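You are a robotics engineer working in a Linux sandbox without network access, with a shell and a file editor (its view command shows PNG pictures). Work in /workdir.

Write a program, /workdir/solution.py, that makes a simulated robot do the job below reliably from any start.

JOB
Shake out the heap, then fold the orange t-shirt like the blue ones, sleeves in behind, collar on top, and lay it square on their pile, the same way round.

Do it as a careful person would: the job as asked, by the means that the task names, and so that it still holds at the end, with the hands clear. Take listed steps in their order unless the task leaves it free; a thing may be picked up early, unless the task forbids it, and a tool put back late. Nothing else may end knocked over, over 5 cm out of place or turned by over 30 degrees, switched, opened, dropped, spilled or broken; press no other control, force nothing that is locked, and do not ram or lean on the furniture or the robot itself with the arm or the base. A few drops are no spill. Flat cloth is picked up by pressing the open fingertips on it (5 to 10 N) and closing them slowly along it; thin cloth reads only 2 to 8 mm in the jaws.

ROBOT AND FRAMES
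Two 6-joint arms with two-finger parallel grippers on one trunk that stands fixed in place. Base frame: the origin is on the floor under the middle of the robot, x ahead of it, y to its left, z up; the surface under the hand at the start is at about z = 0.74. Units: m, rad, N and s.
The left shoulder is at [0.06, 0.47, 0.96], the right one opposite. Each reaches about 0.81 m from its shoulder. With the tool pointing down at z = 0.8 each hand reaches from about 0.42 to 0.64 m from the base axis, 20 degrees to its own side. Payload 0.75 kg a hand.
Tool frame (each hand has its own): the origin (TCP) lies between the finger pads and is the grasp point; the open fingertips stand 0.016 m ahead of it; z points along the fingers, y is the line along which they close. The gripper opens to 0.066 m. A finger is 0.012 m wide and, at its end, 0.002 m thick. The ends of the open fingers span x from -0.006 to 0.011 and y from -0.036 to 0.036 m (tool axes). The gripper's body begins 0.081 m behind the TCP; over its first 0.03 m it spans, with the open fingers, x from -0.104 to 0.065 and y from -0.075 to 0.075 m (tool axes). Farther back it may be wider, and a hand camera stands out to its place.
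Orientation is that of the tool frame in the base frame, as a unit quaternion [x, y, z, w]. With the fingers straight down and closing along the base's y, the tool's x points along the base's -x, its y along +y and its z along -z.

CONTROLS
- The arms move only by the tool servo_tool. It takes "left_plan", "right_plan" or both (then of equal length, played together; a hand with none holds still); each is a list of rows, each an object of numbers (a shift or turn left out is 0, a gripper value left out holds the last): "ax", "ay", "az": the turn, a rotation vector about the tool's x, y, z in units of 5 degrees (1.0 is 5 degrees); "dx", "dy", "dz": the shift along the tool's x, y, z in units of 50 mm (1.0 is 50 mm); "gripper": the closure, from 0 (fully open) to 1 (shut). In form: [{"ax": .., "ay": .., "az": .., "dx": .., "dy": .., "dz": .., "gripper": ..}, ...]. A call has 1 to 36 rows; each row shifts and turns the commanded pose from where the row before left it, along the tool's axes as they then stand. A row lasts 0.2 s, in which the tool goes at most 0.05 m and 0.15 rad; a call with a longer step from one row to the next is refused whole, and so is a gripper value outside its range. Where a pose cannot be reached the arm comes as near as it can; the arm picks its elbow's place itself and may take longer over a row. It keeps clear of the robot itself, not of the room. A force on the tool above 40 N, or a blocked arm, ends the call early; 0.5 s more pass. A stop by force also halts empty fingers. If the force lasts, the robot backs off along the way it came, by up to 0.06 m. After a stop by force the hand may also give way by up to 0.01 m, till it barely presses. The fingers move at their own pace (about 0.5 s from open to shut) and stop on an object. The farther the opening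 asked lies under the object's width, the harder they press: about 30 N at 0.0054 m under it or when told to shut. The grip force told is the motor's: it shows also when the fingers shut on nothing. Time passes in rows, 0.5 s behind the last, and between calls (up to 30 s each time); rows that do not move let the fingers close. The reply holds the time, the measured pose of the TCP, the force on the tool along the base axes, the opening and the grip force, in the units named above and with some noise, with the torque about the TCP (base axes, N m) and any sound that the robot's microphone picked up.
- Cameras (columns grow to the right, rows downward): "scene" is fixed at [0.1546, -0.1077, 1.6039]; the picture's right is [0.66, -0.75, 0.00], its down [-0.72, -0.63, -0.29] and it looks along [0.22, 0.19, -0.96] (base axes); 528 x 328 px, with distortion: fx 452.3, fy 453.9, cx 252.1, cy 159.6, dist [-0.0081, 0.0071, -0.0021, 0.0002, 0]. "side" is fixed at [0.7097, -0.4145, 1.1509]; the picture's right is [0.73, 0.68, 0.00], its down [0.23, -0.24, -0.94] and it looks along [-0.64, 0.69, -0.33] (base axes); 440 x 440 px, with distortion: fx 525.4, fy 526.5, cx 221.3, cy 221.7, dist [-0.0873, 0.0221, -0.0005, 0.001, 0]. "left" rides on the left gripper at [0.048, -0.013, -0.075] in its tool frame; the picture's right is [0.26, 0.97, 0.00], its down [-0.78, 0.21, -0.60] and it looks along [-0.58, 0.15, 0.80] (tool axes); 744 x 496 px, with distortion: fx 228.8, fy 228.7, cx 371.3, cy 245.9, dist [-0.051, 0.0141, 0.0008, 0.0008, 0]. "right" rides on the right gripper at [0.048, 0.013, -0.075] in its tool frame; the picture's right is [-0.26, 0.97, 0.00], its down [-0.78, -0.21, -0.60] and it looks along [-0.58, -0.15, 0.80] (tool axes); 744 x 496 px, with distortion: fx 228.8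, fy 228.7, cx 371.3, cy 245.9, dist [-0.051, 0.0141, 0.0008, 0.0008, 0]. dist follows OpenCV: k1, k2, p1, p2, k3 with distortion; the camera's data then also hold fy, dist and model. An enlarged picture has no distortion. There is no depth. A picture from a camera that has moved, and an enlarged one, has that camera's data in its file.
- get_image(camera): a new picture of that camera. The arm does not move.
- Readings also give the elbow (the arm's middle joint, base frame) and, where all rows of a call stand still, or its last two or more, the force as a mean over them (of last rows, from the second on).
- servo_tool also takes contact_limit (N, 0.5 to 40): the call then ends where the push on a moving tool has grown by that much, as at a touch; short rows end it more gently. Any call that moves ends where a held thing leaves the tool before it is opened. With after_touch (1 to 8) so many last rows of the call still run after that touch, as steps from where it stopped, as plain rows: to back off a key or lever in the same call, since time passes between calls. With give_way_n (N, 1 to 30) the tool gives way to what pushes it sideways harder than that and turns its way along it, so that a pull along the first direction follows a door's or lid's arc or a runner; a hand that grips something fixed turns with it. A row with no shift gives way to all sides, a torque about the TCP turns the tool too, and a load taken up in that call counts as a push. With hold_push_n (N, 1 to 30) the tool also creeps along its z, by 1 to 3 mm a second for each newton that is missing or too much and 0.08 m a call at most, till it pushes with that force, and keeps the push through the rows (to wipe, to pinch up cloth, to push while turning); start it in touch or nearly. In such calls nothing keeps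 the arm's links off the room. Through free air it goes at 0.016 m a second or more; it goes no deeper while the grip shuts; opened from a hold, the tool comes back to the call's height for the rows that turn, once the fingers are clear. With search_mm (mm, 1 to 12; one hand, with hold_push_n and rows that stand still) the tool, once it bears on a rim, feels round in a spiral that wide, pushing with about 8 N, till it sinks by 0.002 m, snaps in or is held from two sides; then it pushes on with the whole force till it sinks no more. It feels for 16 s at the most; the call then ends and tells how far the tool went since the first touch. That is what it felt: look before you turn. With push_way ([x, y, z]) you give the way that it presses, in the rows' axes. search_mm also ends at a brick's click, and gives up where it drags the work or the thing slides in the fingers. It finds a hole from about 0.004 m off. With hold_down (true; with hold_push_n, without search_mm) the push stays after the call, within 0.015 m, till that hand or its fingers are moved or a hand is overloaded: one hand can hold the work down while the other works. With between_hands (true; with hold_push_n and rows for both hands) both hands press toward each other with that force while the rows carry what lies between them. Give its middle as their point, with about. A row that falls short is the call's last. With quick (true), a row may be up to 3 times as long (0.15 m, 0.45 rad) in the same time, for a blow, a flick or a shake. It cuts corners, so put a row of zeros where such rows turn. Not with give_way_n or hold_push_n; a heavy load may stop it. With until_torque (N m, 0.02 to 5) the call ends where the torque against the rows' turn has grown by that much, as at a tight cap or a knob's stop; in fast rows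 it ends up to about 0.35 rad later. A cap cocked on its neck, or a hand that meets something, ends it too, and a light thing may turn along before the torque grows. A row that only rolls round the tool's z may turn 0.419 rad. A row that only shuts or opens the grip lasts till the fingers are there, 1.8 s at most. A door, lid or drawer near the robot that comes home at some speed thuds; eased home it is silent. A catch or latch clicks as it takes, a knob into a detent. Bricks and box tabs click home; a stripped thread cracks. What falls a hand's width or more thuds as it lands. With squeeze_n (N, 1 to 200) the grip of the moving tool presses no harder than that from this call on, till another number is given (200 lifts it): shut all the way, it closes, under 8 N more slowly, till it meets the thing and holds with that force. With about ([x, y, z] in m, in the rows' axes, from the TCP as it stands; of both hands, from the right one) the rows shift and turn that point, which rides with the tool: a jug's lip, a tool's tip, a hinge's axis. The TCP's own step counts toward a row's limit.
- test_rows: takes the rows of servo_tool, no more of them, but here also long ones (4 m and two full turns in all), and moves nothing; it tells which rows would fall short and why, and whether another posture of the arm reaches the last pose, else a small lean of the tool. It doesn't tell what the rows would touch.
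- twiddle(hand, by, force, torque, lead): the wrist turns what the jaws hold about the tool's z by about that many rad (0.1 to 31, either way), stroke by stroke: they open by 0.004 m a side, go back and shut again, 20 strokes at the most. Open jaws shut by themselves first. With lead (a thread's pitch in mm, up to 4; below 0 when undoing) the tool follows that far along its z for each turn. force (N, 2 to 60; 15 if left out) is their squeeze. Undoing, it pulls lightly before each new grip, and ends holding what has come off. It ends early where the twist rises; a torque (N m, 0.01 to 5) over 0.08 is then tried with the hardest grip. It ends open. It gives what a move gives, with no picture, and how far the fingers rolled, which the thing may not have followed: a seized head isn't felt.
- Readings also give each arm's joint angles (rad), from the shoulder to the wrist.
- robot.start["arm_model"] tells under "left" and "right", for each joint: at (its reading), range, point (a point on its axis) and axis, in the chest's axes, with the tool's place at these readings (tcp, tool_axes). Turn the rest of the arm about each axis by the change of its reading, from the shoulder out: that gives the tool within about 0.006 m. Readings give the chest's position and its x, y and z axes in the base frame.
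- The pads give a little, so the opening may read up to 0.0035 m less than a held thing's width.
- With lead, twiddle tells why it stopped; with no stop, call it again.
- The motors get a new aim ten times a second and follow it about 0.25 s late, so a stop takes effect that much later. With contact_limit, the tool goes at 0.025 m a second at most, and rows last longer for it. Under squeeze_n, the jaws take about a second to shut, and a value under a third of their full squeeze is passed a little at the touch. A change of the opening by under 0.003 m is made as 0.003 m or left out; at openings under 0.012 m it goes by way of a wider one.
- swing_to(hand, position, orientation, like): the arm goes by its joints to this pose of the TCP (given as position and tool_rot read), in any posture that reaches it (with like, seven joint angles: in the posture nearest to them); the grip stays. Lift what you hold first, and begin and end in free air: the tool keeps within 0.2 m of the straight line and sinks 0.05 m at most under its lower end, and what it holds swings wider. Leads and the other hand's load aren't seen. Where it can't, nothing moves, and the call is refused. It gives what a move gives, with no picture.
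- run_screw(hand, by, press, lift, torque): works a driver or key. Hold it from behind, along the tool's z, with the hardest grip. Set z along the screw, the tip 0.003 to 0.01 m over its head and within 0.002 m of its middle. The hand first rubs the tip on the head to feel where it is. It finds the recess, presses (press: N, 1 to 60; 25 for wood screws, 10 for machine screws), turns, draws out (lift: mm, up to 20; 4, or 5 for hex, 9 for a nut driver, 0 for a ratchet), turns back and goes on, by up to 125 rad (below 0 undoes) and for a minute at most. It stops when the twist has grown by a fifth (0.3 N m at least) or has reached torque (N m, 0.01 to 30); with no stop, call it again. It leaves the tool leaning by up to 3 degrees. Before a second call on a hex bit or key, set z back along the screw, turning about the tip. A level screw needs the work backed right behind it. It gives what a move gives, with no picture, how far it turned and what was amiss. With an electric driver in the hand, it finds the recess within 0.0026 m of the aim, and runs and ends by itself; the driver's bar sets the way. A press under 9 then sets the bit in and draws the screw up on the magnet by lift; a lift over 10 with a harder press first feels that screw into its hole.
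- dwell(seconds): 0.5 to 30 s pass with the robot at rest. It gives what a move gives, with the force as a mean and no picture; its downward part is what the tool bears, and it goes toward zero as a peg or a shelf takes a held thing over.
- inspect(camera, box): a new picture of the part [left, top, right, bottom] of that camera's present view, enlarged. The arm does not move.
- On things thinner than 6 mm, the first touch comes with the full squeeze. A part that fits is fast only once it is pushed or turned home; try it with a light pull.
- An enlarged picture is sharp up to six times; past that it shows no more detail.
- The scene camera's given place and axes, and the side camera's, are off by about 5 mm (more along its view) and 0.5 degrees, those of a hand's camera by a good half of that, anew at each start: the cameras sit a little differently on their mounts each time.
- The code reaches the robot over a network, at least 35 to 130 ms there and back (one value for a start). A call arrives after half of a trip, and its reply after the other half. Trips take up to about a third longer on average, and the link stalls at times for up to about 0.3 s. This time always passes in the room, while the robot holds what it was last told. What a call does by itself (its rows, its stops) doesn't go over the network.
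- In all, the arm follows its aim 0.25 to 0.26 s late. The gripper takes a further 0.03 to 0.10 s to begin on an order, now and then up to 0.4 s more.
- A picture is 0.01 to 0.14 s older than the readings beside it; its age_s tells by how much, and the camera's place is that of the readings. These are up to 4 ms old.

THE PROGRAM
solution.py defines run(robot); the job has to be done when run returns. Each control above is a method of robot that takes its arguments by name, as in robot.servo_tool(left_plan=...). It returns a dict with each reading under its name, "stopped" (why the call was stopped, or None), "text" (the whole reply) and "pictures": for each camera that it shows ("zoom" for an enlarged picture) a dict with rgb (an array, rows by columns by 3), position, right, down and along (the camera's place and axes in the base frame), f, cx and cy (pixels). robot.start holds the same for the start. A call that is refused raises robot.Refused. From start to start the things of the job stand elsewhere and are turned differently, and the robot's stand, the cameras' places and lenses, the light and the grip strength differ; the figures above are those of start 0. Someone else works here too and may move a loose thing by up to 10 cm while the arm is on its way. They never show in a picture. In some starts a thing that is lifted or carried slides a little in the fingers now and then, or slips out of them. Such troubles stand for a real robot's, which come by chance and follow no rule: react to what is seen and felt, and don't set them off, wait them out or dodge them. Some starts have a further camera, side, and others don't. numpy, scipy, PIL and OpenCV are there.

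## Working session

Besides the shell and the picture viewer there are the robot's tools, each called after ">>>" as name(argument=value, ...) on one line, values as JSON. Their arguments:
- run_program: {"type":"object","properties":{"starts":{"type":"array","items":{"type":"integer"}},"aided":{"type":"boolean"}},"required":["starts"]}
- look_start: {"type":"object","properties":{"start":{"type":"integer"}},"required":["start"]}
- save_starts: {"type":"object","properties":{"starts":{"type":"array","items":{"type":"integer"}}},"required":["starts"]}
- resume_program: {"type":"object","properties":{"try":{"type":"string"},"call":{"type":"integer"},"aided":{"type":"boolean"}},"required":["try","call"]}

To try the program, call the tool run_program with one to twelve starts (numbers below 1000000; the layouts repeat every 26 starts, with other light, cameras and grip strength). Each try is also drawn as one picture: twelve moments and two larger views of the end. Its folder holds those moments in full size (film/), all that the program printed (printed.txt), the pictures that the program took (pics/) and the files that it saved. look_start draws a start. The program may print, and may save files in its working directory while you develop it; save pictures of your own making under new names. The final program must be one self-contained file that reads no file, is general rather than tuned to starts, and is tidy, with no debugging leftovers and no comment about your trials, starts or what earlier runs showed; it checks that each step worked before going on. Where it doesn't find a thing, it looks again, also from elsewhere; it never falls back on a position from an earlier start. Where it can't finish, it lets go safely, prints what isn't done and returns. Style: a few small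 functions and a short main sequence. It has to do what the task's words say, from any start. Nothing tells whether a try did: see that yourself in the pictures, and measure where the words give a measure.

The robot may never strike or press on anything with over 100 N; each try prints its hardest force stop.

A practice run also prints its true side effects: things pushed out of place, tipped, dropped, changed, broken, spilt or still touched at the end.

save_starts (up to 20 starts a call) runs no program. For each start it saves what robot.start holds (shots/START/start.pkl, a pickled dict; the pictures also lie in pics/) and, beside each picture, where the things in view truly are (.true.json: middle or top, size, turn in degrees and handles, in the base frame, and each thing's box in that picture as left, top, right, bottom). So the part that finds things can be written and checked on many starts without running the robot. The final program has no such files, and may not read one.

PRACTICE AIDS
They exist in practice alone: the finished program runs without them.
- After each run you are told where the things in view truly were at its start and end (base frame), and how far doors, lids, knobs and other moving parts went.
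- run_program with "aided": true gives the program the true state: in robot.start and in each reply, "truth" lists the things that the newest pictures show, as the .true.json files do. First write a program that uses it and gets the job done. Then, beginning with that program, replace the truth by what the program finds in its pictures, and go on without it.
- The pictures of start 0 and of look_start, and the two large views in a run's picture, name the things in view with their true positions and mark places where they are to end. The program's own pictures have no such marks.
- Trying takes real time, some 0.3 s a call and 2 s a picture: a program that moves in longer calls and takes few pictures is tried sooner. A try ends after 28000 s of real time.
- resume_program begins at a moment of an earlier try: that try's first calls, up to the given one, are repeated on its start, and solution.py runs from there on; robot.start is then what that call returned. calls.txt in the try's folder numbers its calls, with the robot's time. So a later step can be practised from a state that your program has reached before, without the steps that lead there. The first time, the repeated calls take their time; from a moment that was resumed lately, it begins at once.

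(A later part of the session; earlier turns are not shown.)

```bash
cd /workdir; cat src/b_sight.py
```

```text
# ---------------------------------------------------------------- seeing

UNKNOWN, GREEN, WOOD, ORANGE, BLUE, WHITE = range(6)
HUES = np.array([[0.03, 0.04], [-0.16, 0.14], [0.23, 0.34], [0.46, 0.50], [-0.25, -0.36]], "f4")  # ln R/G, ln G/B
CELL = 0.0025
CORNER = np.array([0.10, -0.90])
GRID = CORNER + CELL * np.stack(np.mgrid[:380, :640], -1)

# Half of the flat shirt's outline (across from its middle, along from its hem), from the hem to the neck.
HALF_OUTLINE = np.array([[0, 0], [0.152, 0], [0.158, 0.245], [0.192, 0.238], [0.245, 0.322],
                         [0.14, 0.380], [0.053, 0.425], [0.03, 0.413], [0, 0.410]])
PARTS = ("hem", "side", "underarm", "cuff", "sleeve", "shoulder", "neck", "neck")
LENGTH = 0.425


def morph(mask, how, size):
    kernel = cv2.getStructuringElement(cv2.MORPH_ELLIPSE, (size, size))
    return cv2.morphologyEx(mask.astype("u1"), how, kernel) > 0


def biggest(mask):
    """The largest blob of a mask, with its holes filled."""
    blob = np.zeros(mask.shape, "u1")
    contours = cv2.findContours(mask.astype("u1"), cv2.RETR_EXTERNAL, cv2.CHAIN_APPROX_NONE)[0]
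    if contours:
        cv2.drawContours(blob, [max(contours, key=cv2.contourArea)], 0, 1, -1)
    return blob > 0


def rim(inside, outside, reach=5):
    """The border cells of one mask that lie next to another."""
    return inside & ~morph(inside, cv2.MORPH_ERODE, 3) & morph(outside, cv2.MORPH_DILATE, reach)


def sample(field, xy):
    """A field over the table's grid, read at points."""
    cells = ((np.asarray(xy) - CORNER) / CELL).reshape(-1, 2).T
    return map_coordinates(field.astype("f4"), cells, order=1, mode="nearest").reshape(np.shape(xy)[:-1])


def colours(rgb):
    """A label for each pixel, from its hue after balancing on the table's green."""
    smooth = cv2.GaussianBlur(rgb.astype("f4"), (0, 0), 0.8) + 4
    hue, light = np.log(smooth[..., :2] / smooth[..., 1:]), smooth.max(-1)
    green = (hue[..., 0] - 0.8 * hue[..., 1] < -0.15) & (hue[..., 1] > -0.05) & (light > 60)
    if green.mean() > 0.02:
        hue += HUES[GREEN] - np.median(hue[green], axis=0)
    labels = ((hue[..., None, :] - HUES) ** 2).sum(-1).argmin(-1).astype("u1")
    blend = morph(labels == ORANGE, cv2.MORPH_DILATE, 5) & ~morph(labels == WOOD, cv2.MORPH_OPEN, 5)
    labels[blend & (hue[..., 0] > 0.2)] = ORANGE
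    labels[light < 45] = UNKNOWN
    if green.any():
        labels[(labels == UNKNOWN) & (light > 0.9 * np.median(light[green]))] = WHITE
    return labels


class View:
    """One picture, labelled, with the geometry of its camera."""

    def __init__(self, picture):
        self.labels = colours(picture["rgb"])
        self.place = np.array(picture["position"])
        self.axes = np.array([picture["right"], picture["down"], picture["along"]])
        self.lens = np.array([[picture["f"], 0, picture["cx"]],
                              [0, picture.get("fy", picture["f"]), picture["cy"]], [0, 0, 1]])
        self.distortion = np.array(picture.get("dist", [0] * 5), float)

    def rays(self, mask, most=400):
        """Directions of up to so many of a mask's pixels."""
        pixels = np.argwhere(mask)[:, ::-1].astype(float)
        if not len(pixels):
            return np.zeros((0, 3))
        pixels = pixels[::1 + len(pixels) // most, None]
        seen = cv2.undistortPoints(pixels, self.lens, self.distortion)[:, 0]
        rays = np.c_[seen, np.ones(len(seen))] @ self.axes
        return rays[rays[:, 2] < -0.3 * np.linalg.norm(rays, axis=1)]

    def land(self, rays, height):
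        """Where rays meet the level at this height over the table."""
        return (self.place + rays * ((TABLE + height - self.place[2]) / rays[:, 2:]))[:, :2]

    def read(self, xy, height):
        """The labels seen at points of the level at this height."""
        seen = (np.concatenate([xy, np.full(xy.shape[:-1] + (1,), TABLE + height)], -1) - self.place) @ self.axes.T
        slant = seen[..., :2] / np.maximum(seen[..., 2:], 1e-3)
        square = np.minimum((slant ** 2).sum(-1, keepdims=True), 9)
        k1, k2 = self.distortion[:2]
        pixels = (slant * (1 + k1 * square + k2 * square ** 2) * self.lens.diagonal()[:2] + self.lens[:2, 2])
        pixels = np.clip(pixels, -9, 9999).astype("f4")
        return cv2.remap(self.labels, pixels[..., 0], pixels[..., 1], cv2.INTER_NEAREST)

    def turned(self, turn):
        """The same picture from a camera turned by this rotation vector."""
        view = copy.copy(self)
        view.axes = Rotation.from_rotvec(turn).apply(self.axes)
        return view


class Chart:
    """The table from above, pieced together from views; earlier views count first."""

    def __init__(self, views, height=0.004):
        self.labels = np.zeros(GRID.shape[:2], "u1")
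        for view in views:
            fresh = view.read(GRID, height)
            vacant = morph(np.isin(self.labels, (UNKNOWN, WHITE)), cv2.MORPH_OPEN, 7) & (fresh != UNKNOWN)
            self.labels[vacant] = fresh[vacant]
        self.table = self.labels == GREEN
        self.cloth = biggest(morph(morph(self.labels == ORANGE, cv2.MORPH_OPEN, 3), cv2.MORPH_CLOSE, 3)) & ~self.table
        self.outline = GRID[rim(self.cloth, self.table, 7)]
        outside = cv2.distanceTransform((~self.cloth).astype("u1"), cv2.DIST_L2, 5)
        inside = cv2.distanceTransform(self.cloth.astype("u1"), cv2.DIST_L2, 5)
        self.distance = CELL * np.where(self.cloth, 0.5 - inside, outside - 0.5)

    def area(self):
        return self.cloth.sum() * CELL ** 2

    def blind_side(self):
        """0 if the cloth's outline is seen all round, else 1 or -1 as more of it is missed on the left or right."""
        blind = GRID[rim(self.cloth, morph(np.isin(self.labels, (UNKNOWN, WHITE)) & ~self.cloth, cv2.MORPH_OPEN, 9))]
        return 0 if len(blind) < 5 else 1 if blind[:, 1].mean() > 0 else -1

    def near_edge(self):
        """Where the table begins in front of the robot."""
        ahead = morph(self.table | self.cloth, cv2.MORPH_OPEN, 9) & (np.abs(GRID[..., 1]) < 0.25)
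        return np.median(GRID[ahead.argmax(0), 0, 0][ahead.any(0)])

    def shows_print(self):
        inner = self.distance < -0.01
        return (inner & np.isin(self.labels, (BLUE, WHITE))).sum() * CELL ** 2 > 6e-4

    def tip(self, way, near=None):
        """The point of the cloth's outline that lies farthest in this direction, of all or of those near a point."""
        outline = self.outline if near is None else self.outline[np.linalg.norm(self.outline - near, axis=1) < 0.06]
        if len(outline) < 10:
            raise Trouble("the shirt is not where it should be")
        score = outline @ unit(way)
        best = outline[score > score.max() - 0.004]
        return best[np.argmin(np.linalg.norm(best - best.mean(0), axis=1))]

    def edge(self, point, way, span=0.08):
        """Where the cloth ends on the line from a point in this direction."""
        line = point + np.arange(-span, span, 0.001)[:, None] * way
        covered = np.nonzero(sample(self.distance, line) < 0)[0]
        if not len(covered):
            raise Trouble("the shirt is not where it should be")
        return line[covered[-1]]


def register(view, chart, guess):
    """The turn of a hand camera that lays the cloth's outline in its view onto a chart's."""
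    rays = view.rays(rim(biggest(view.labels == ORANGE), view.labels == GREEN, 7))
    blind = morph(np.isin(chart.labels, (UNKNOWN, WHITE)) & ~chart.cloth, cv2.MORPH_OPEN, 7)
    blind = morph(blind, cv2.MORPH_DILATE, 9)
    turn = guess
    for scale in (0.015, 0.005, 0.003):
        shared = rays[sample(blind, view.land(Rotation.from_rotvec(turn).apply(rays), 0.004)) < 0.1] if len(rays) else rays
        if len(shared) < 40:
            break

        def misfit(trial):
            spots = view.land(Rotation.from_rotvec(trial).apply(shared), 0.004)
            return np.r_[(sample(chart.distance, spots) + 0.001) / scale, (trial - guess) / 0.03]
        turn = least_squares(misfit, turn, loss="cauchy", x_scale=0.01, jac=slopes(misfit)).x
    return turn


def slopes(function, step=1e-3):
    """A Jacobian by differences that are wide enough for gridded fields."""
    return lambda x: np.stack([(function(x + d) - function(x - d)) / (2 * step) for d in step * np.eye(len(x))], 1)


def pattern():
    """Points along the flat shirt's outline, their outward normals and their parts' names."""
    points, normals, names = [], [], []
    for first, last, name in zip(HALF_OUTLINE, HALF_OUTLINE[1:], PARTS):
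        count = int(np.linalg.norm(last - first) / 0.006)
        for mirror in ([1, 1], [-1, 1]):
            points += [(first + (last - first) * (i + 0.5) / count) * mirror for i in range(count)]
            normals += [-leftward(unit(last - first)) * mirror] * count
            names += [name] * count
    return np.array(points), np.array(normals), np.array(names)


class Frame:
    """A place and a direction on the table; local points are (to the right, along)."""

    def __init__(self, origin, angle):
        self.origin, self.angle = np.array(origin), angle
        self.along = toward(angle)
        self.across = -leftward(self.along)

    def way(self, local):
        return np.asarray(local) @ np.array([self.across, self.along])

    def point(self, local):
        return self.origin + self.way(local)

    def local(self, xy):
        return (xy - self.origin) @ np.array([self.across, self.along]).T


class Box(Frame):
    """The smallest rectangle round some points, with its length running nearly along a given direction."""

    def __init__(self, points, angle):
        if len(points) < 20:
            raise Trouble("nothing is seen to measure")
        middle, _, turn = cv2.minAreaRect(points.astype("f4"))
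        super().__init__(middle, angle + (np.radians(turn) - angle + np.pi / 4) % (np.pi / 2) - np.pi / 4)
        self.width, self.length = np.ptp(self.local(points), axis=0) + CELL


class Shirt(Frame):
    """Where the flat shirt's pattern lies on the table."""
    POINTS, NORMALS, NAMES = pattern()

    @classmethod
    def parts(cls, *names, side=0):
        """A mask of the pattern's points: these parts on both sides, or on the right (1) or left (-1) one."""
        return np.isin(cls.NAMES, names) & (cls.POINTS[:, 0] * side >= 0)

    def match(self, chart, chosen, slack=0.012):
        """The share of the chosen outline along which the cloth really ends."""
        points, out = self.point(self.POINTS[chosen]), slack * self.way(self.NORMALS[chosen])
        return np.mean((sample(chart.distance, points - out) < 0) & (sample(chart.distance, points + out) > 0))

    def refined(self, chart, chosen):
        def misfit(trial):
            return sample(chart.distance, Shirt(trial[:2], trial[2]).point(self.POINTS[chosen])) / 0.003
        found = least_squares(misfit, [*self.origin, self.angle], loss="cauchy", x_scale=0.01, jac=slopes(misfit)).x
        return Shirt(found[:2], found[2])

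    @classmethod
    def find(cls, chart, chosen, angles=range(0, 360, 4)):
        """The place where the chosen outline fits the cloth's best."""
        middle = cls.POINTS[chosen].mean(0)
        sign = cv2.resize(np.clip(-chart.distance / 0.01, -1, 1).astype("f4"), None, fx=0.5, fy=0.5)
        best = (-np.inf, None)
        for angle in np.radians(angles):
            trial, kernel = cls([0, 0], angle), np.zeros((141, 141), "f4")
            for depth in (-0.01, 0.01):
                cells = np.round(trial.way(cls.POINTS[chosen] + depth * cls.NORMALS[chosen] - middle) / (2 * CELL))
                np.add.at(kernel, tuple(cells.astype(int).T + 70), -np.sign(depth))
            score = cv2.filter2D(sign, -1, kernel, borderType=cv2.BORDER_REPLICATE)
            row, column = np.unravel_index(score.argmax(), score.shape)
            if score.max() > best[0]:
                best = (score.max(), cls(GRID[2 * row, 2 * column] - trial.way(middle), angle))
        return best[1].refined(chart, chosen)


def board_rays(view):
    """Rays to the outline of the board under the pile."""
    blue = biggest(view.labels == BLUE)
    blob = biggest(morph(np.isin(view.labels, (WOOD, BLUE, ORANGE)), cv2.MORPH_CLOSE, 5) & morph(blue, cv2.MORPH_DILATE, 81))
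    bare = morph(view.labels == WOOD, cv2.MORPH_DILATE, 3) & ~morph(view.labels == BLUE, cv2.MORPH_DILATE, 5)
    return view.rays(rim(blob, view.labels == GREEN) & bare)


def true_views(hand, views, poses):
    """Views of the pile's board, corrected for the errors of the wrist's joints so that they show one rectangle."""
    rays = [board_rays(view) for view in views]
    if min(map(len, rays)) < 60:
        raise Trouble("the pile's board is not in sight")
    axes = []
    for pose in poses:
        forearm, tool = arm_angles(hand, pose.place, pose.turn)[1].apply(Z), pose.turn.apply(Z)
        axes.append(np.array([forearm, tool, unit(np.cross(forearm, tool))]))

    def misfit(trial):
        spots = np.vstack([view.land(Rotation.from_rotvec(trial[5:] @ joints).apply(seen), 0.006)
                           for view, seen, joints in zip(views, rays, axes)])
        outside = (np.abs(Frame(trial[:2], trial[2]).local(spots)) - trial[3:5]).max(1)
        return np.r_[outside / 0.002, trial[5:] / [0.02, 0.02, 0.003]]
    board = Box(views[0].land(rays[0], 0.006), 0)
    found = [*board.origin, board.angle, board.width / 2, board.length / 2, 0, 0, 0]
    for loss, scale in (("soft_l1", 3), ("cauchy", 1)):
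        found = least_squares(misfit, found, loss=loss, f_scale=scale, x_scale=0.01).x
    return [view.turned(found[5:] @ joints) for view, joints in zip(views, axes)], Frame(found[:2], found[2])
```

```bash
cd /workdir; cat src/c_hands.py
```

```text
# ---------------------------------------------------------------- working

Grasp = namedtuple("Grasp", "spot out turn")     # a point of the cloth's edge, the way out there, the hand's turn


def look_out(hand):
    """The pose from which a hand's camera overlooks the table without hiding it from the scene camera."""
    turn = leaning(-SIDE[hand] * Y, 0.38) * down(-SIDE[hand] * np.pi / 2)
    return Aim(np.array([0.44, 0.36 * SIDE[hand], 1.15]), turn, 0.0)


def grasp_at(hand, spot, out, most_turn=80, least_lean=0):
    turn, _ = pinching(hand, spot, out, most_turn, least_lean)
    if turn is None:
        raise Trouble(f"the {hand} hand cannot get at {np.round(spot, 2)}")
    return Grasp(np.array(spot), unit(out), turn)


def scooping(inward, tilt=56):
    """Fingers pointing this level way and down, one above the other, with the camera on the robot's side."""
    return leaning(inward, np.radians(tilt)) * down((heading(inward) % np.pi) - np.pi / 2)


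def lower_tip(turn, closure):
    """From the tool point to the end of the lower finger."""
    jaws = turn.apply(Y)
    return TIPS * turn.apply(Z) - np.sign(jaws[2]) * (HALF_JAW * (1 - closure) + 0.001) * jaws


class Worker:
    """The robot's skills: looking at the table, taking cloth and letting it go."""

    def __init__(self, robot):
        self.robot = robot
        self.arms = Arms(robot)
        self.move = self.arms.move
        self.camera_turn = {hand: np.zeros(3) for hand in HANDS}
        self.near_edge = None

    def view(self, camera):
        return View(self.robot.get_image(camera=camera)["pictures"][camera])

    def retire(self, hands=HANDS):
        """Take these hands up and aside."""
        away = [hand for hand in hands if np.linalg.norm(self.arms.aim[hand].place - look_out(hand).place) > 0.005]
        if away:
            lift = {hand: Aim(at(self.arms.aim[hand].place, max(0.16, self.arms.aim[hand].place[2] - TABLE))) for hand in away}
            self.move(lift, {hand: look_out(hand) for hand in away}, step=0.09, quick=True)

    def rise(self, hands, height):
        self.move({hand: Aim(self.arms.aim[hand].place + height * Z) for hand in hands})

    def glance(self):
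        return Chart([self.view("scene")])

    def survey(self, hands=HANDS):
        """A chart of the table; the hands' cameras add what the scene camera misses of the cloth."""
        self.retire(hands)
        views = [self.view("scene")]
        chart = Chart(views)
        for hand in sorted(hands, key=lambda hand: -SIDE[hand] * chart.blind_side()):
            if chart.blind_side() or chart.area() < 0.005:
                view = self.view(hand)
                self.camera_turn[hand] = register(view, chart, self.camera_turn[hand])
                views.append(view.turned(self.camera_turn[hand]))
                chart = Chart(views)
        return chart

    def edge_shift(self, hand, grasp):
        """How much farther out than expected the hand's own camera sees the cloth's edge."""
        shifts = np.arange(-0.04, 0.04, 0.001)
        lines = grasp.spot + shifts[:, None] * grasp.out + np.linspace(-0.006, 0.006, 5)[:, None, None] * leftward(grasp.out)
        covered = (self.view(hand).read(lines, 0.004) == ORANGE).mean(0) > 0.5
        if covered.sum() < 8 or covered[-5:].any():
            raise Trouble("the cloth's edge is not where it was seen")
        return shifts[np.nonzero(covered)[0][-1]]

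    def pinch(self, grasps, inset=0.009, grip=0.4):
        """Press the open fingertips on the cloth's edge and close them along it."""
        place, way = {}, {}
        for hand, grasp in grasps.items():
            way[hand] = grasp.turn.apply(Z)
            corner = 0.008 * abs(grasp.turn.apply(X)[2])
            place[hand] = at(grasp.spot - inset * grasp.out, corner) - TIPS * way[hand]
        self.move({hand: Aim(place[hand] - 0.07 * way[hand] + 0.06 * Z, grasps[hand].turn, grip) for hand in grasps},
                  step=0.09, quick=True)
        self.move({hand: Aim(place[hand] - 0.045 * way[hand]) for hand in grasps}, step=0.03)
        for hand, grasp in grasps.items():
            lag = self.arms.aim[hand].place - self.arms.pose(hand).place
            place[hand] += flat(lag) + flat(self.edge_shift(hand, grasp) * grasp.out) + min(0, lag[2] + 0.005) * Z
        self.move({hand: Aim(place[hand] - 0.04 * way[hand]) for hand in grasps},
                  {hand: Aim(place[hand] - 0.009 * Z) for hand in grasps}, step=0.02)
        self.shut({hand: [(place[hand] - (0.009 - 0.001 * i) * Z, closure)
                          for i, closure in enumerate(np.linspace(grip, 1, 6))][1:] for hand in grasps})

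    def scoop(self, grasps, depth=0.035, margin=0.015):
        """Slide the lower fingertip along the table under the cloth's edge and close on it, rising."""
        place = {hand: at(grasp.spot + margin * grasp.out) - lower_tip(grasp.turn, 0) for hand, grasp in grasps.items()}
        self.move({hand: Aim(place[hand] + 0.11 * Z, grasps[hand].turn, 0.0) for hand in grasps}, step=0.09, quick=True)
        self.move({hand: Aim(place[hand] + 0.035 * Z) for hand in grasps}, step=0.03)
        for hand, grasp in grasps.items():
            lag = self.arms.aim[hand].place - self.arms.pose(hand).place
            place[hand] += flat(lag) + flat(self.edge_shift(hand, grasp) * grasp.out)
        self.move({hand: Aim(place[hand] + 0.03 * Z) for hand in grasps},
                  {hand: Aim(place[hand] - 0.008 * Z) for hand in grasps}, step=0.015)
        for hand, grasp in grasps.items():
            place[hand] -= flat((margin + depth) * grasp.out)
            place[hand][2] = self.arms.pose(hand).place[2] + 0.006
        self.move({hand: Aim(np.r_[self.arms.aim[hand].place[:2], place[hand][2] - 0.005]) for hand in grasps},
                  {hand: Aim(place[hand]) for hand in grasps}, step=0.012)
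        self.shut({hand: [(place[hand] + lower_tip(grasp.turn, 0) - lower_tip(grasp.turn, closure) + 0.012 * closure * Z, closure)
                          for closure in np.linspace(0, 1, 7)[1:]] for hand, grasp in grasps.items()})

    def slip_out(self, ways):
        """Open scooping jaws, with the lower finger kept still, and draw them out along these level ways."""
        held = {hand: self.arms.aim[hand] for hand in ways}
        opened = [{hand: Aim(aim.place + lower_tip(aim.turn, 1) - lower_tip(aim.turn, closure), None, closure)
                   for hand, aim in held.items()} for closure in (0.8, 0.6, 0.6)]
        self.move(*opened, {hand: Aim(aim.place + 0.055 * flat(ways[hand])) for hand, aim in opened[-1].items()}, step=0.02)
        self.rise(ways, 0.08)

    def shut(self, courses):
        """Close the jaws, each hand through its list of (place, closure), and check that they hold cloth."""
        try:
            self.move(*[{hand: Aim(place, None, closure) for hand, (place, closure) in zip(courses, stage)}
                        for stage in zip(*courses.values())])
        except Trouble:
            self.move({hand: Aim(grip=1.0) for hand in courses})
        self.check(courses)

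    def check(self, hands):
        for hand in hands:
            if not self.arms.holds(hand):
                raise Trouble(f"the {hand} hand holds no cloth")

    def let_go(self, hands, grip=0.5):
        """Open the jaws and draw the fingers back."""
        self.move({hand: Aim(grip=grip) for hand in hands})
        self.move({hand: Aim(self.arms.aim[hand].place + 0.05 * Z - 0.04 * self.arms.aim[hand].turn.apply(Z))
                   for hand in hands}, step=0.03)

    def brush_off(self, ways):
        """Open the jaws and leave along these level ways, which lays the held edge flat."""
        self.move({hand: Aim(grip=0.6) for hand in ways})
        places = {hand: self.arms.aim[hand].place for hand in ways}
        self.move(*[{hand: Aim(places[hand] + ahead * flat(ways[hand]) + height * Z) for hand in ways}
                    for ahead, height in ((0.005, 0.012), (0.03, 0.022), (0.04, 0.08))], step=0.025)

    def stretch(self, widest):
        """Draw the hands apart till the cloth between them is taut; gives their distance then."""
        places = {hand: self.arms.aim[hand].place for hand in HANDS}
        middle, line = sum(places.values()) / 2, places["left"] - places["right"]
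        for width in np.arange(np.linalg.norm(line) + 0.026, widest, 0.026):
            self.move({hand: Aim(middle + SIDE[hand] * width / 2 * unit(line)) for hand in HANDS})
            if width - self.arms.gap() > 0.02:
                break
        self.check(HANDS)
        return self.arms.gap()

    def shake(self, hands, depth=0.11):
        top = {hand: Aim(self.arms.aim[hand].place) for hand in hands}
        low = {hand: Aim(top[hand].place - depth * Z) for hand in hands}
        self.move(*[low, low, top, top] * 2, step=0.14, quick=True)
        self.check(hands)
```

```bash
cd /workdir; cat src/d_open.py src/e_fold.py src/f_stack.py; cat dev/hooks.py dev/n6.py dev/n7.py
```

```text
# ---------------------------------------------------------------- opening the shirt

FLANK = Shirt.parts("neck", "shoulder") | Shirt.parts("sleeve", "cuff", "side", side=1)
SPREAD = Shirt.parts("neck", "hem") | Shirt.parts("shoulder", "sleeve", "cuff", "side", side=1)


def take_outermost(worker, hand):
    """Pinch the tip of the cloth that lies farthest on this hand's side."""
    out = np.array([0.0, SIDE[hand]])
    for attempt in range(3):
        try:
            worker.retire([hand])
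            return worker.pinch({hand: grasp_at(hand, worker.glance().tip(out), out)}, inset=0.014)
        except Trouble:
            worker.let_go([hand])
            if attempt == 2:
                raise


def hang_out(worker, hand):
    """Lift the cloth clear, shake it and lower it sideways, so that its far corner trails on the table."""
    def place(y, height):
        return at([worker.near_edge + 0.13, y * SIDE[hand]], height)
    outward = place(0, 0) - shoulder(hand)
    worker.rise([hand], 0.1)
    worker.move({hand: Aim(place(0.03, 0.62), leaning(outward, 1.2) * down(heading(outward)))})
    worker.shake([hand])
    worker.move({hand: Aim(place(-0.07, 0.52))}, {hand: Aim(place(0.13, 0.30))},
                {hand: Aim(place(0.27, 0.24), leaning(outward, 0.8) * down(heading(outward) / 2))}, step=0.035)
    worker.check([hand])


def shake_out(worker):
    """Let the cloth hang from each hand in turn till they hold far corners, stretch it and lay it down.

    The right hand keeps its corner.
    """
    def both(x, height):
        return {hand: Aim(at([x, 0.03 + SIDE[hand] * width / 2], height), down(-0.6 * SIDE[hand])) for hand in HANDS}
    take_outermost(worker, "left")
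    hang_out(worker, "left")
    take_outermost(worker, "right")
    worker.let_go(["left"])
    worker.retire(["left"])
    hang_out(worker, "right")
    take_outermost(worker, "left")
    worker.rise(["left"], 0.1)
    width = min(0.40, worker.arms.gap())
    worker.move(both(0.50, 0.44))
    width = worker.stretch(0.58) - 0.01
    worker.move(both(0.64, 0.38), both(0.55, 0.26), both(0.26, 0.04))
    worker.let_go(["left"], 0.3)


def take_flank(worker, chart, shirt):
    """Get the sleeve into the left hand and the hem's corner of the same side into the right."""
    up, off = shirt.way(unit([1, 2])), shirt.way(unit([1, -1]))
    grasps = {"left": grasp_at("left", chart.edge(shirt.point([0.20, 0.347]), up, 0.04), up, 50)}
    if not worker.arms.holds("right"):
        grasps["right"] = grasp_at("right", chart.tip(off, shirt.point(HALF_OUTLINE[1])), off)
    worker.pinch(grasps, inset=0.011)
    worker.rise(HANDS, 0.08)


def spread(worker):
    """Shake the shirt by its flank and lay it across the table toward the robot; the hands keep their hold."""
    bed = Frame([max(0.49, worker.near_edge + 0.215), -0.225], np.radians(100))

    def both(across, height, hanging=1.0):
        lead = {"left": 0.048, "right": 0.0}
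        return {hand: Aim(at(bed.point([across - lead[hand] * (1 - hanging), 0.175 + SIDE[hand] * width / 2]),
                             height + lead[hand] * hanging), down(bed.angle - np.pi / 2 - 0.3 * SIDE[hand])) for hand in HANDS}
    width = 0.28
    worker.move(both(0.0, 0.45))
    width = worker.stretch(0.42) - 0.004
    worker.shake(HANDS, 0.05)
    worker.move(both(0.26, 0.42), both(0.25, 0.36), both(0.14, 0.22), both(0.0, 0.10, 0.5), both(-0.08, 0.045, 0),
                both(-0.14, 0.025, 0), step=0.04)
    worker.check(HANDS)
    return width


# ---------------------------------------------------------------- folding

def turn_over(worker, ends, yaws):
    """Carry the held edge in an arc to these points, turning each hand by its yaw."""
    starts = {hand: worker.arms.tips(hand)[:2] for hand in HANDS}
    turns = {hand: worker.arms.aim[hand].turn for hand in HANDS}
    legs = []
    for share in np.linspace(0, 1, 9)[1:]:
        legs.append({})
        for hand in HANDS:
            way = ends[hand] - starts[hand]
            height = 0.45 * np.linalg.norm(way) * np.sin(np.pi * share) + 0.016 * share
            turn = leaning(-way, 0.3 * share) * yawing(yaws[hand] * share) * turns[hand]
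            legs[-1][hand] = tips_at(starts[hand] + way * (1 - np.cos(np.pi * share)) / 2, height, turn)
    worker.move(*legs)
    worker.check(HANDS)


def fold_near_side(worker, shirt, width):
    """Turn the flank that the hands hold over onto the back."""
    ends = {}
    for hand, crease in (("left", width / 2 - 0.014), ("right", width / 2 - 0.018)):
        across, along = shirt.local(worker.arms.tips(hand)[:2])
        ends[hand] = shirt.point([-2 * crease - across, along])
    turn_over(worker, ends, {"left": 0, "right": 0})
    worker.brush_off({hand: shirt.across for hand in HANDS})


def fold_far_side(worker, chart, shirt, width):
    """Take the other sleeve and hem corner and turn them over onto the back."""
    up = shirt.way(unit([2, 1]))
    grasps = {"left": grasp_at("left", chart.tip(up, shirt.point(HALF_OUTLINE[4])), up, 50),
              "right": grasp_at("right", chart.edge(shirt.point([0.152, 0.018]), shirt.across, 0.04), shirt.across, 50)}
    worker.pinch(grasps, inset=0.011)
    ends = {}
    for hand, crease in (("left", width / 2 + 0.018), ("right", width / 2 + 0.002)):
        across, along = shirt.local(worker.arms.tips(hand)[:2])
        ends[hand] = shirt.point([2 * crease - across, along])
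    turn_over(worker, ends, {hand: 2 * skew(grasps[hand].turn, shirt.across) for hand in HANDS})
    worker.brush_off({hand: -shirt.across for hand in HANDS})


def skew(turn, way):
    """The yaw that would make the jaws close along this way."""
    return (heading(way) - heading(turn.apply(Y)) + np.pi / 2) % np.pi - np.pi / 2


def fold_across(worker, chart, strip, length):
    """Take the strip by its shoulders and turn the collar's half over onto the hem's."""
    grasps = {}
    for hand in HANDS:
        out = strip.way(unit([SIDE[hand], 1]))
        corner = strip.point([SIDE[hand] * strip.width / 2, strip.length / 2 - 0.025])
        grasps[hand] = grasp_at(hand, chart.tip(out, corner), out, 40)
    worker.pinch(grasps, inset=0.013)
    held = {hand: strip.local(worker.arms.tips(hand)[:2]) for hand in HANDS}
    top = (held["left"][1] + held["right"][1]) / 2

    def leg(along, height, share):
        return {hand: tips_at(strip.point([held[hand][0] + 0.004 * SIDE[hand], along]), height,
                              yawing(share * skew(grasps[hand].turn, strip.along)) * grasps[hand].turn) for hand in HANDS}
    worker.move(leg(top + 0.02, 0.07, 0.3), leg(top + 0.07, 0.20, 1), leg(top + 0.02, 0.21, 1), step=0.03)
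    worker.check(HANDS)
    chart = worker.glance()
    hem = strip.local(chart.edge(strip.point([0, -0.05]), -strip.along, 0.2))[1]
    say('hem',hem,'top',top)
    end = hem + LENGTH - 2 * length + 0.05
    crease = end + length - 0.05
    worker.move(leg(crease, 0.19, 1), leg(crease - 0.08, 0.16, 1.1), leg(end + 0.04, 0.10, 1.3), leg(end + 0.005, 0.05, 1.5),
                leg(end, 0.025, 1.5), step=0.03)
    worker.check(HANDS)
    worker.brush_off({hand: -strip.along for hand in HANDS})


# ---------------------------------------------------------------- stacking

PILE = 0.05                  # height of the pile


def look_down_on(worker, xy, lean, distance):
    """The right hand's view of a point, with its fingers leaned to the left by this angle; gives view and pose."""
    turn = leaning(Y, lean) * down(0)
    place = at(xy, 0.02) - turn.apply(distance * unit([-0.2, 0, 1]) + [0.033, 0.013, 0])
    worker.move({"right": Aim(place, turn, 0.0)}, step=0.09, quick=True)
    worker.move({"right": Aim()})
    return worker.view("right"), worker.arms.pose("right")


def find_pile(worker):
    """The outline of the folded shirts, with its length running toward their collars."""
    worker.retire()
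    rough = Chart([look_down_on(worker, (0.45, -0.45), 0, 0.36)[0], worker.view("scene")], 0.03)
    blue = biggest(rough.labels == BLUE)
    if blue.sum() * CELL ** 2 < 0.01:
        raise Trouble("the pile is not in sight")
    looks = [look_down_on(worker, GRID[blue].mean(0), lean, 0.33) for lean in (0.44, -0.44, 0)]
    views, board = true_views("right", *zip(*looks[::-1]))
    pile = Box(GRID[biggest(views[0].read(GRID, 0.03) == BLUE)], 0)
    return pile


def stack(worker, chart, packet, pile):
    """Take the folded shirt by the middle of its right edge, hang it over the pile and lay it down to the right."""
    grasp = grasp_at("right", chart.edge(packet.point([packet.width / 2, 0]), packet.across), packet.across, 20)
    worker.pinch({"right": grasp}, inset=0.012, grip=0.1)
    held = packet.local(worker.arms.tips("right")[:2])
    upright = down(heading(-grasp.turn.apply(X)) + skew(grasp.turn, packet.across))
    turn = yawing((pile.angle - packet.angle + np.pi) % (2 * np.pi) - np.pi) * upright

    def leg(across, height, lean=0.0):
        return {"right": tips_at(pile.point([across, 0]), PILE + height, leaning(-pile.across, lean) * turn)}
    worker.move({"right": tips_at(packet.point(held - [0.02, 0]), 0.09, grasp.turn)},
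                {"right": tips_at(packet.point(held - [0.09, 0]), 0.19, upright)},
                {"right": tips_at(packet.point(held - [0.11, 0]), PILE + 0.23, upright)}, step=0.03)
    worker.view('side')
    worker.move(leg(-pile.width / 2 - 0.03, 0.23), step=0.035)
    worker.check(["right"])
    worker.view('side'); worker.view('scene')
    end = packet.width / 2 - 0.025
    worker.move(leg(-pile.width / 2 - 0.01, 0.20), leg(end - 0.12, 0.13, 0.3), leg(end - 0.05, 0.06, 0.6), leg(end, 0.025, 0.8), step=0.022)
    worker.check(["right"])
    worker.view('right')
    worker.slip_out({"right": pile.across})


import time, sys
LOG=open('log.txt','w'); T0=time.time(); COUNT=[0]
def say(*a): print(*a,file=LOG,flush=True)
def _caller():
    f=sys._getframe(2); n=[]
    while f and len(n)<2:
        if f.f_code.co_name not in('move','play','wrapped','<lambda>'): n.append(f.f_code.co_name)
        f=f.f_back
    return '<'.join(n)
_play=Arms.play
def wrapped(s,poses,quick):
    err=''
    try: _play(s,poses,quick)
    except Trouble as e: err='!! '+str(e); raise
    finally:
        r=s.readings; CALLS[0]+=1
        say(f"{CALLS[0]} [{_caller()}] t={r['time']:.1f}",*[f"{h[0]}:{np.round(r[h+'_position'],3).tolist()} e={np.round((s.pose(h).place-poses[-1][h].place)*1000).astype(int).tolist()} o={r[h+'_opening']*1000:.1f} F={r[h+'_ft_force']}" for h in poses[0]],err)
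Arms.play=wrapped; CALLS=[0]; TRUTH={}
def _view(s,camera):
    r=s.robot.get_image(camera=camera); CALLS[0]+=1
    for t in r.get('truth') or []: TRUTH[t['name']]=t
    return View(r['pictures'][camera])
Worker.view=_view
_survey=Worker.survey
def _sv(s,*a,**k):
    c=_survey(s,*a,**k); note(c); say('  survey: area %.3f print %s blind %d cam'%(c.area(),c.shows_print(),c.blind_side()),{h:np.round(np.degrees(v),1).tolist() for h,v in s.camera_turn.items()},'real %.0f'%(time.time()-T0)); return c
Worker.survey=_sv
def note(c,shirt=None,marks=()):
    cv2.imwrite('chart_%03d.png'%CALLS[0],draw_chart(c,shirt,marks))
_es=Worker.edge_shift
def _e(s,h,g):
    v=_es(s,h,g); say('  edge shift',h,round(v*1000),'spot',np.round(g.spot,3),'lean',round(np.degrees(np.arccos(min(1,-g.turn.apply(Z)[2])))),'off',round(np.degrees(np.arccos(min(1,abs(g.turn.apply(Y)[:2]@g.out)))))); return v
Worker.edge_shift=_e
def begin(robot):
    if 'time' not in robot.start: robot.start.update(robot.servo_tool(left_plan=[{}]))
    return Worker(robot)
_gl=Worker.glance
def _g(s):
    c=_gl(s); note(c); return c
Worker.glance=_g
def box(b): return np.round([*b.origin,np.degrees(b.angle),b.width,b.length],3).tolist()
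def profile(chart, shirt):
    for side in (1,-1):
        try: say('  profile',side,[round(1000*abs(shirt.local(chart.edge(shirt.point([side*0.1,v]),side*shirt.across,0.2))[0])) for v in np.arange(0.02,0.40,0.04)])
        except Trouble: say('  profile fails')
def run(robot):
    w=begin(robot); w.near_edge=0.195
    try:
        chart=w.survey(); shirt=Shirt.find(chart,FLANK); note(chart,shirt); say('flank',shirt.match(chart,FLANK))
        take_flank(w,chart,shirt); say('width',spread(w))
        chart=w.glance(); shirt=Shirt.find(chart,SPREAD,range(80,124,4)); note(chart,shirt); say(shirt.origin,np.degrees(shirt.angle),shirt.match(chart,SPREAD)); profile(chart,shirt)
        fold_near_side(w,shirt,0.189)
        chart=w.survey(); shirt=shirt.refined(chart,SPREAD); note(chart,shirt); say(shirt.origin,np.degrees(shirt.angle),shirt.match(chart,SPREAD)); profile(chart,shirt)
        fold_far_side(w,chart,shirt,0.189)
        chart=w.survey(); note(chart,shirt); profile(chart,shirt); strip=Box(GRID[chart.cloth],shirt.angle); say('STRIP',box(strip))
        fold_across(w,chart,strip,0.229)
        chart=w.survey(); say('PACKET',box(Box(GRID[chart.cloth],shirt.angle+np.pi)))
        look_down_on(w,GRID[chart.cloth].mean(0),0.7,0.25)
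    except Trouble as e: say('TROUBLE',e)
def run(robot):
    w=begin(robot); w.near_edge=0.195
    try:
        chart=w.survey(); packet=Box(GRID[chart.cloth],np.radians(-75)); say('PACKET',box(packet))
        pile=find_pile(w); say('PILE',box(pile))
        stack(w,chart,packet,pile)
        look_down_on(w,pile.origin,0,0.25); look_down_on(w,pile.origin,0.8,0.2)
    except Trouble as e: say('TROUBLE',e)
```

```bash
cd /workdir; cat old/f_stack.py; ls old; cat dev/m4.py; cat show zoom charts brief mk; ls runs | tail -20
```

```text
# ---------------------------------------------------------------- stacking

def look_down_on(worker, xy, lean, distance):
    """The right hand's view of a point, with its fingers leaned to the left by this angle; gives view and pose."""
    turn = leaning(Y, lean) * down(0)
    place = at(xy, 0.02) - turn.apply(distance * unit([-0.2, 0, 1]) + [0.033, 0.013, 0])
    worker.move({"right": Aim(place, turn, 0.0)}, step=0.09, quick=True)
    worker.move({"right": Aim()})
    return worker.view("right"), worker.arms.pose("right")


def find_pile(worker):
    """The outline of the folded shirts, with its length running toward their collars."""
    worker.retire()
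    rough = Chart([look_down_on(worker, (0.45, -0.45), 0, 0.36)[0], worker.view("scene")], 0.03)
    blue = biggest(rough.labels == BLUE)
    if blue.sum() * CELL ** 2 < 0.01:
        raise Trouble("the pile is not in sight")
    looks = [look_down_on(worker, GRID[blue].mean(0), lean, 0.33) for lean in (0.44, -0.44, 0)]
    views, board = true_views("right", *zip(*looks[::-1]))
    pile = Box(GRID[biggest(views[0].read(GRID, 0.03) == BLUE)], 0)
    return pile


def stack(worker, chart, pile):
    """Take the folded shirt by the middle of its right edge and draw it over the pile."""
    packet = Box(GRID[chart.cloth], 0)
    spot = chart.edge(packet.point([packet.width / 2, 0]), packet.across)
    worker.scoop({"right": Grasp(spot, packet.across, scooping(-packet.across))})
    turn = scooping(-pile.across)
    start = pile.local(worker.arms.aim["right"].place[:2])
    end = packet.width / 2 - 0.018

    def leg(across, along, height):
        return {"right": Aim(at(pile.point([across, along]), height), turn)}
    brink = -pile.width / 2 - 0.05
    worker.move(leg(0.7 * start[0] + 0.3 * brink, 0.6 * start[1], 0.055), leg(brink - 0.01, 0.05 * start[1], 0.085),
                leg(-pile.width / 2, 0, 0.13), leg(0, 0, 0.15), leg(end - 0.05, 0, 0.12), leg(end, 0, 0.085), step=0.022)
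    worker.check(["right"])
    worker.slip_out({"right": pile.across})
a_motion.py
b_sight.py
c_hands.py
d_open.py
e_fold.py
f_stack.py
def open_shirt(w):
    for attempt in range(7):
        try:
            chart=w.survey()
            if w.near_edge is None: w.near_edge=chart.near_edge(); say('edge',w.near_edge)
            body=Shirt.find(chart,BODY); yoke=Shirt.find(chart,YOKE)
            mb=body.match(chart,BODY,slack=0.012); my=yoke.match(chart,('neck','shoulder'),slack=0.012); whole=body.refined(chart,('hem','side','neck','shoulder')); mw=whole.match(chart,('neck','shoulder'),slack=0.012)
            note(chart,body if mb>0.7 else yoke); say('match body %.2f yoke %.2f top %.2f'%(mb,my,mw),'angles',np.degrees([body.angle,yoke.angle]).round())
            if mb>0.7 and mw>0.7: return chart,whole
            if mb>0.7: say('HEM'); take_pair(w,chart,body,HEM_CORNER); lay_out(w)
            elif my>0.65: say('SLEEVES'); take_pair(w,chart,yoke,SLEEVE_TIP); lay_down(w)
            else: say('SHAKE'); shake_out(w)
        except Trouble as e: say('TROUBLE',e); w.let_go(HANDS,0.0)
        if w.arms.readings['time']>170: break
    raise Trouble('not opened')
def box(b): return np.round([*b.origin,np.degrees(b.angle),b.width,b.length],3).tolist()
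def run(robot):
    w=begin(robot)
    try:
        chart,shirt=open_shirt(w)
        fold_sides(w,chart,shirt,0.189)
        chart=w.survey(); say('STRIP',box(Box(GRID[chart.cloth],0)))
        fold_across(w,chart,0.229)
        chart=w.survey(); say('PACKET',box(Box(GRID[chart.cloth],0)))
        pile=find_pile(w); say('PILE',box(pile))
        stack(w,chart,pile)
        look_down_on(w,pile.origin,0,0.25)
    except Trouble as e: say('TROUBLE',e)
#!/bin/bash
# show N : log and last N pictures of the newest run
cd /workdir; date; D=$(ls -d runs/* | tail -1); echo $D $(tail -1 $D/calls.txt); grep -v "'name'" $D/log.txt | sed -E 's/ F=\[[^]]*\]//g; s/ real=[0-9]+//' | cut -c1-200
python3 dev/sheet.py ${2:-3} ${3:-400} $(ls $D/pics/*.png | tail -$1)
#!/usr/bin/env python3
# zoom files... : crop round the orange cloth, enlarge
import sys,cv2,numpy as np
S=int(sys.argv[1]); cols=int(sys.argv[2]); ims=[]
for f in sys.argv[3:]:
    im=cv2.imread(f); b,g,r=[im[...,i].astype(int)+4 for i in range(3)]
    m=((r>1.38*g)&(g>1.25*b)&(r>70)).astype('u1'); m=cv2.morphologyEx(m,cv2.MORPH_CLOSE,np.ones((9,9)))
    n,l,st,_=cv2.connectedComponentsWithStats(m)
    if n<2: x,y,w,h=0,0,im.shape[1],im.shape[0]
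    else: x,y,w,h=st[1+st[1:,4].argmax(),:4]
    s=max(w,h)*0.62+6; c=(x+w/2,y+h/2); k=S/2/s
    o=cv2.warpAffine(im,np.array([[k,0,S/2-k*c[0]],[0,k,S/2-k*c[1]]]),(S,S),flags=cv2.INTER_CUBIC)
    cv2.putText(o,f.split('start')[-1].split('/')[0]+' '+f.split('/')[-1][:-4],(2,14),0,.5,(0,255,255)); ims.append(o)
while len(ims)%cols: ims.append(np.zeros_like(ims[0]))
cv2.imwrite('/workdir/t.png',np.vstack([np.hstack(ims[i:i+cols]) for i in range(0,len(ims),cols)]))
#!/usr/bin/env python3
# charts RUN [maxcols] [H] : one row of charts per start
import sys,glob,cv2,numpy as np,os
run=sys.argv[1]; n=int(sys.argv[2]) if len(sys.argv)>2 else 8; H=int(sys.argv[3]) if len(sys.argv)>3 else 190; rows=[]
for d in sorted(glob.glob(f'/workdir/runs/{run}_*'),key=lambda d:int(d.split('start')[-1])):
    ims=[]
    for f in sorted(glob.glob(d+'/chart_*.png'))[-n:]:
        im=cv2.imread(f); im=cv2.resize(im,(int(im.shape[1]*H/im.shape[0]),H),interpolation=cv2.INTER_AREA); cv2.putText(im,d.split('start')[-1]+' '+f[-7:-4],(2,12),0,.45,(0,255,255)); ims.append(im)
    if ims: rows.append(np.hstack(ims))
W=max(r.shape[1] for r in rows)
cv2.imwrite('/workdir/t.png',np.vstack([np.pad(r,((0,0),(0,W-r.shape[1]),(0,0))) for r in rows]))
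#!/bin/bash
date; for d in $(ls -d /workdir/runs/$1_*); do echo "== $d"; grep -v '^[0-9]* \[[^!]*$' $d/log.txt | sed -E 's/ F=\[[^]]*\]//g' | cut -c1-${2:-150}; done
#!/bin/bash
cd /workdir; cat src/[a-y]_*.py dev/draw.py dev/hooks.py "$@" > solution.py; python3 -m py_compile solution.py; date
023_start12
023_start20
023_start3
023_start5
023_start7
023_start9
024_start0
025_start0
026_start0
027_start0
028_start0
029_start0
030_start0
031_start0
032_start0
033_start0
034_start0
035_start0
036_start0
037_start0
```

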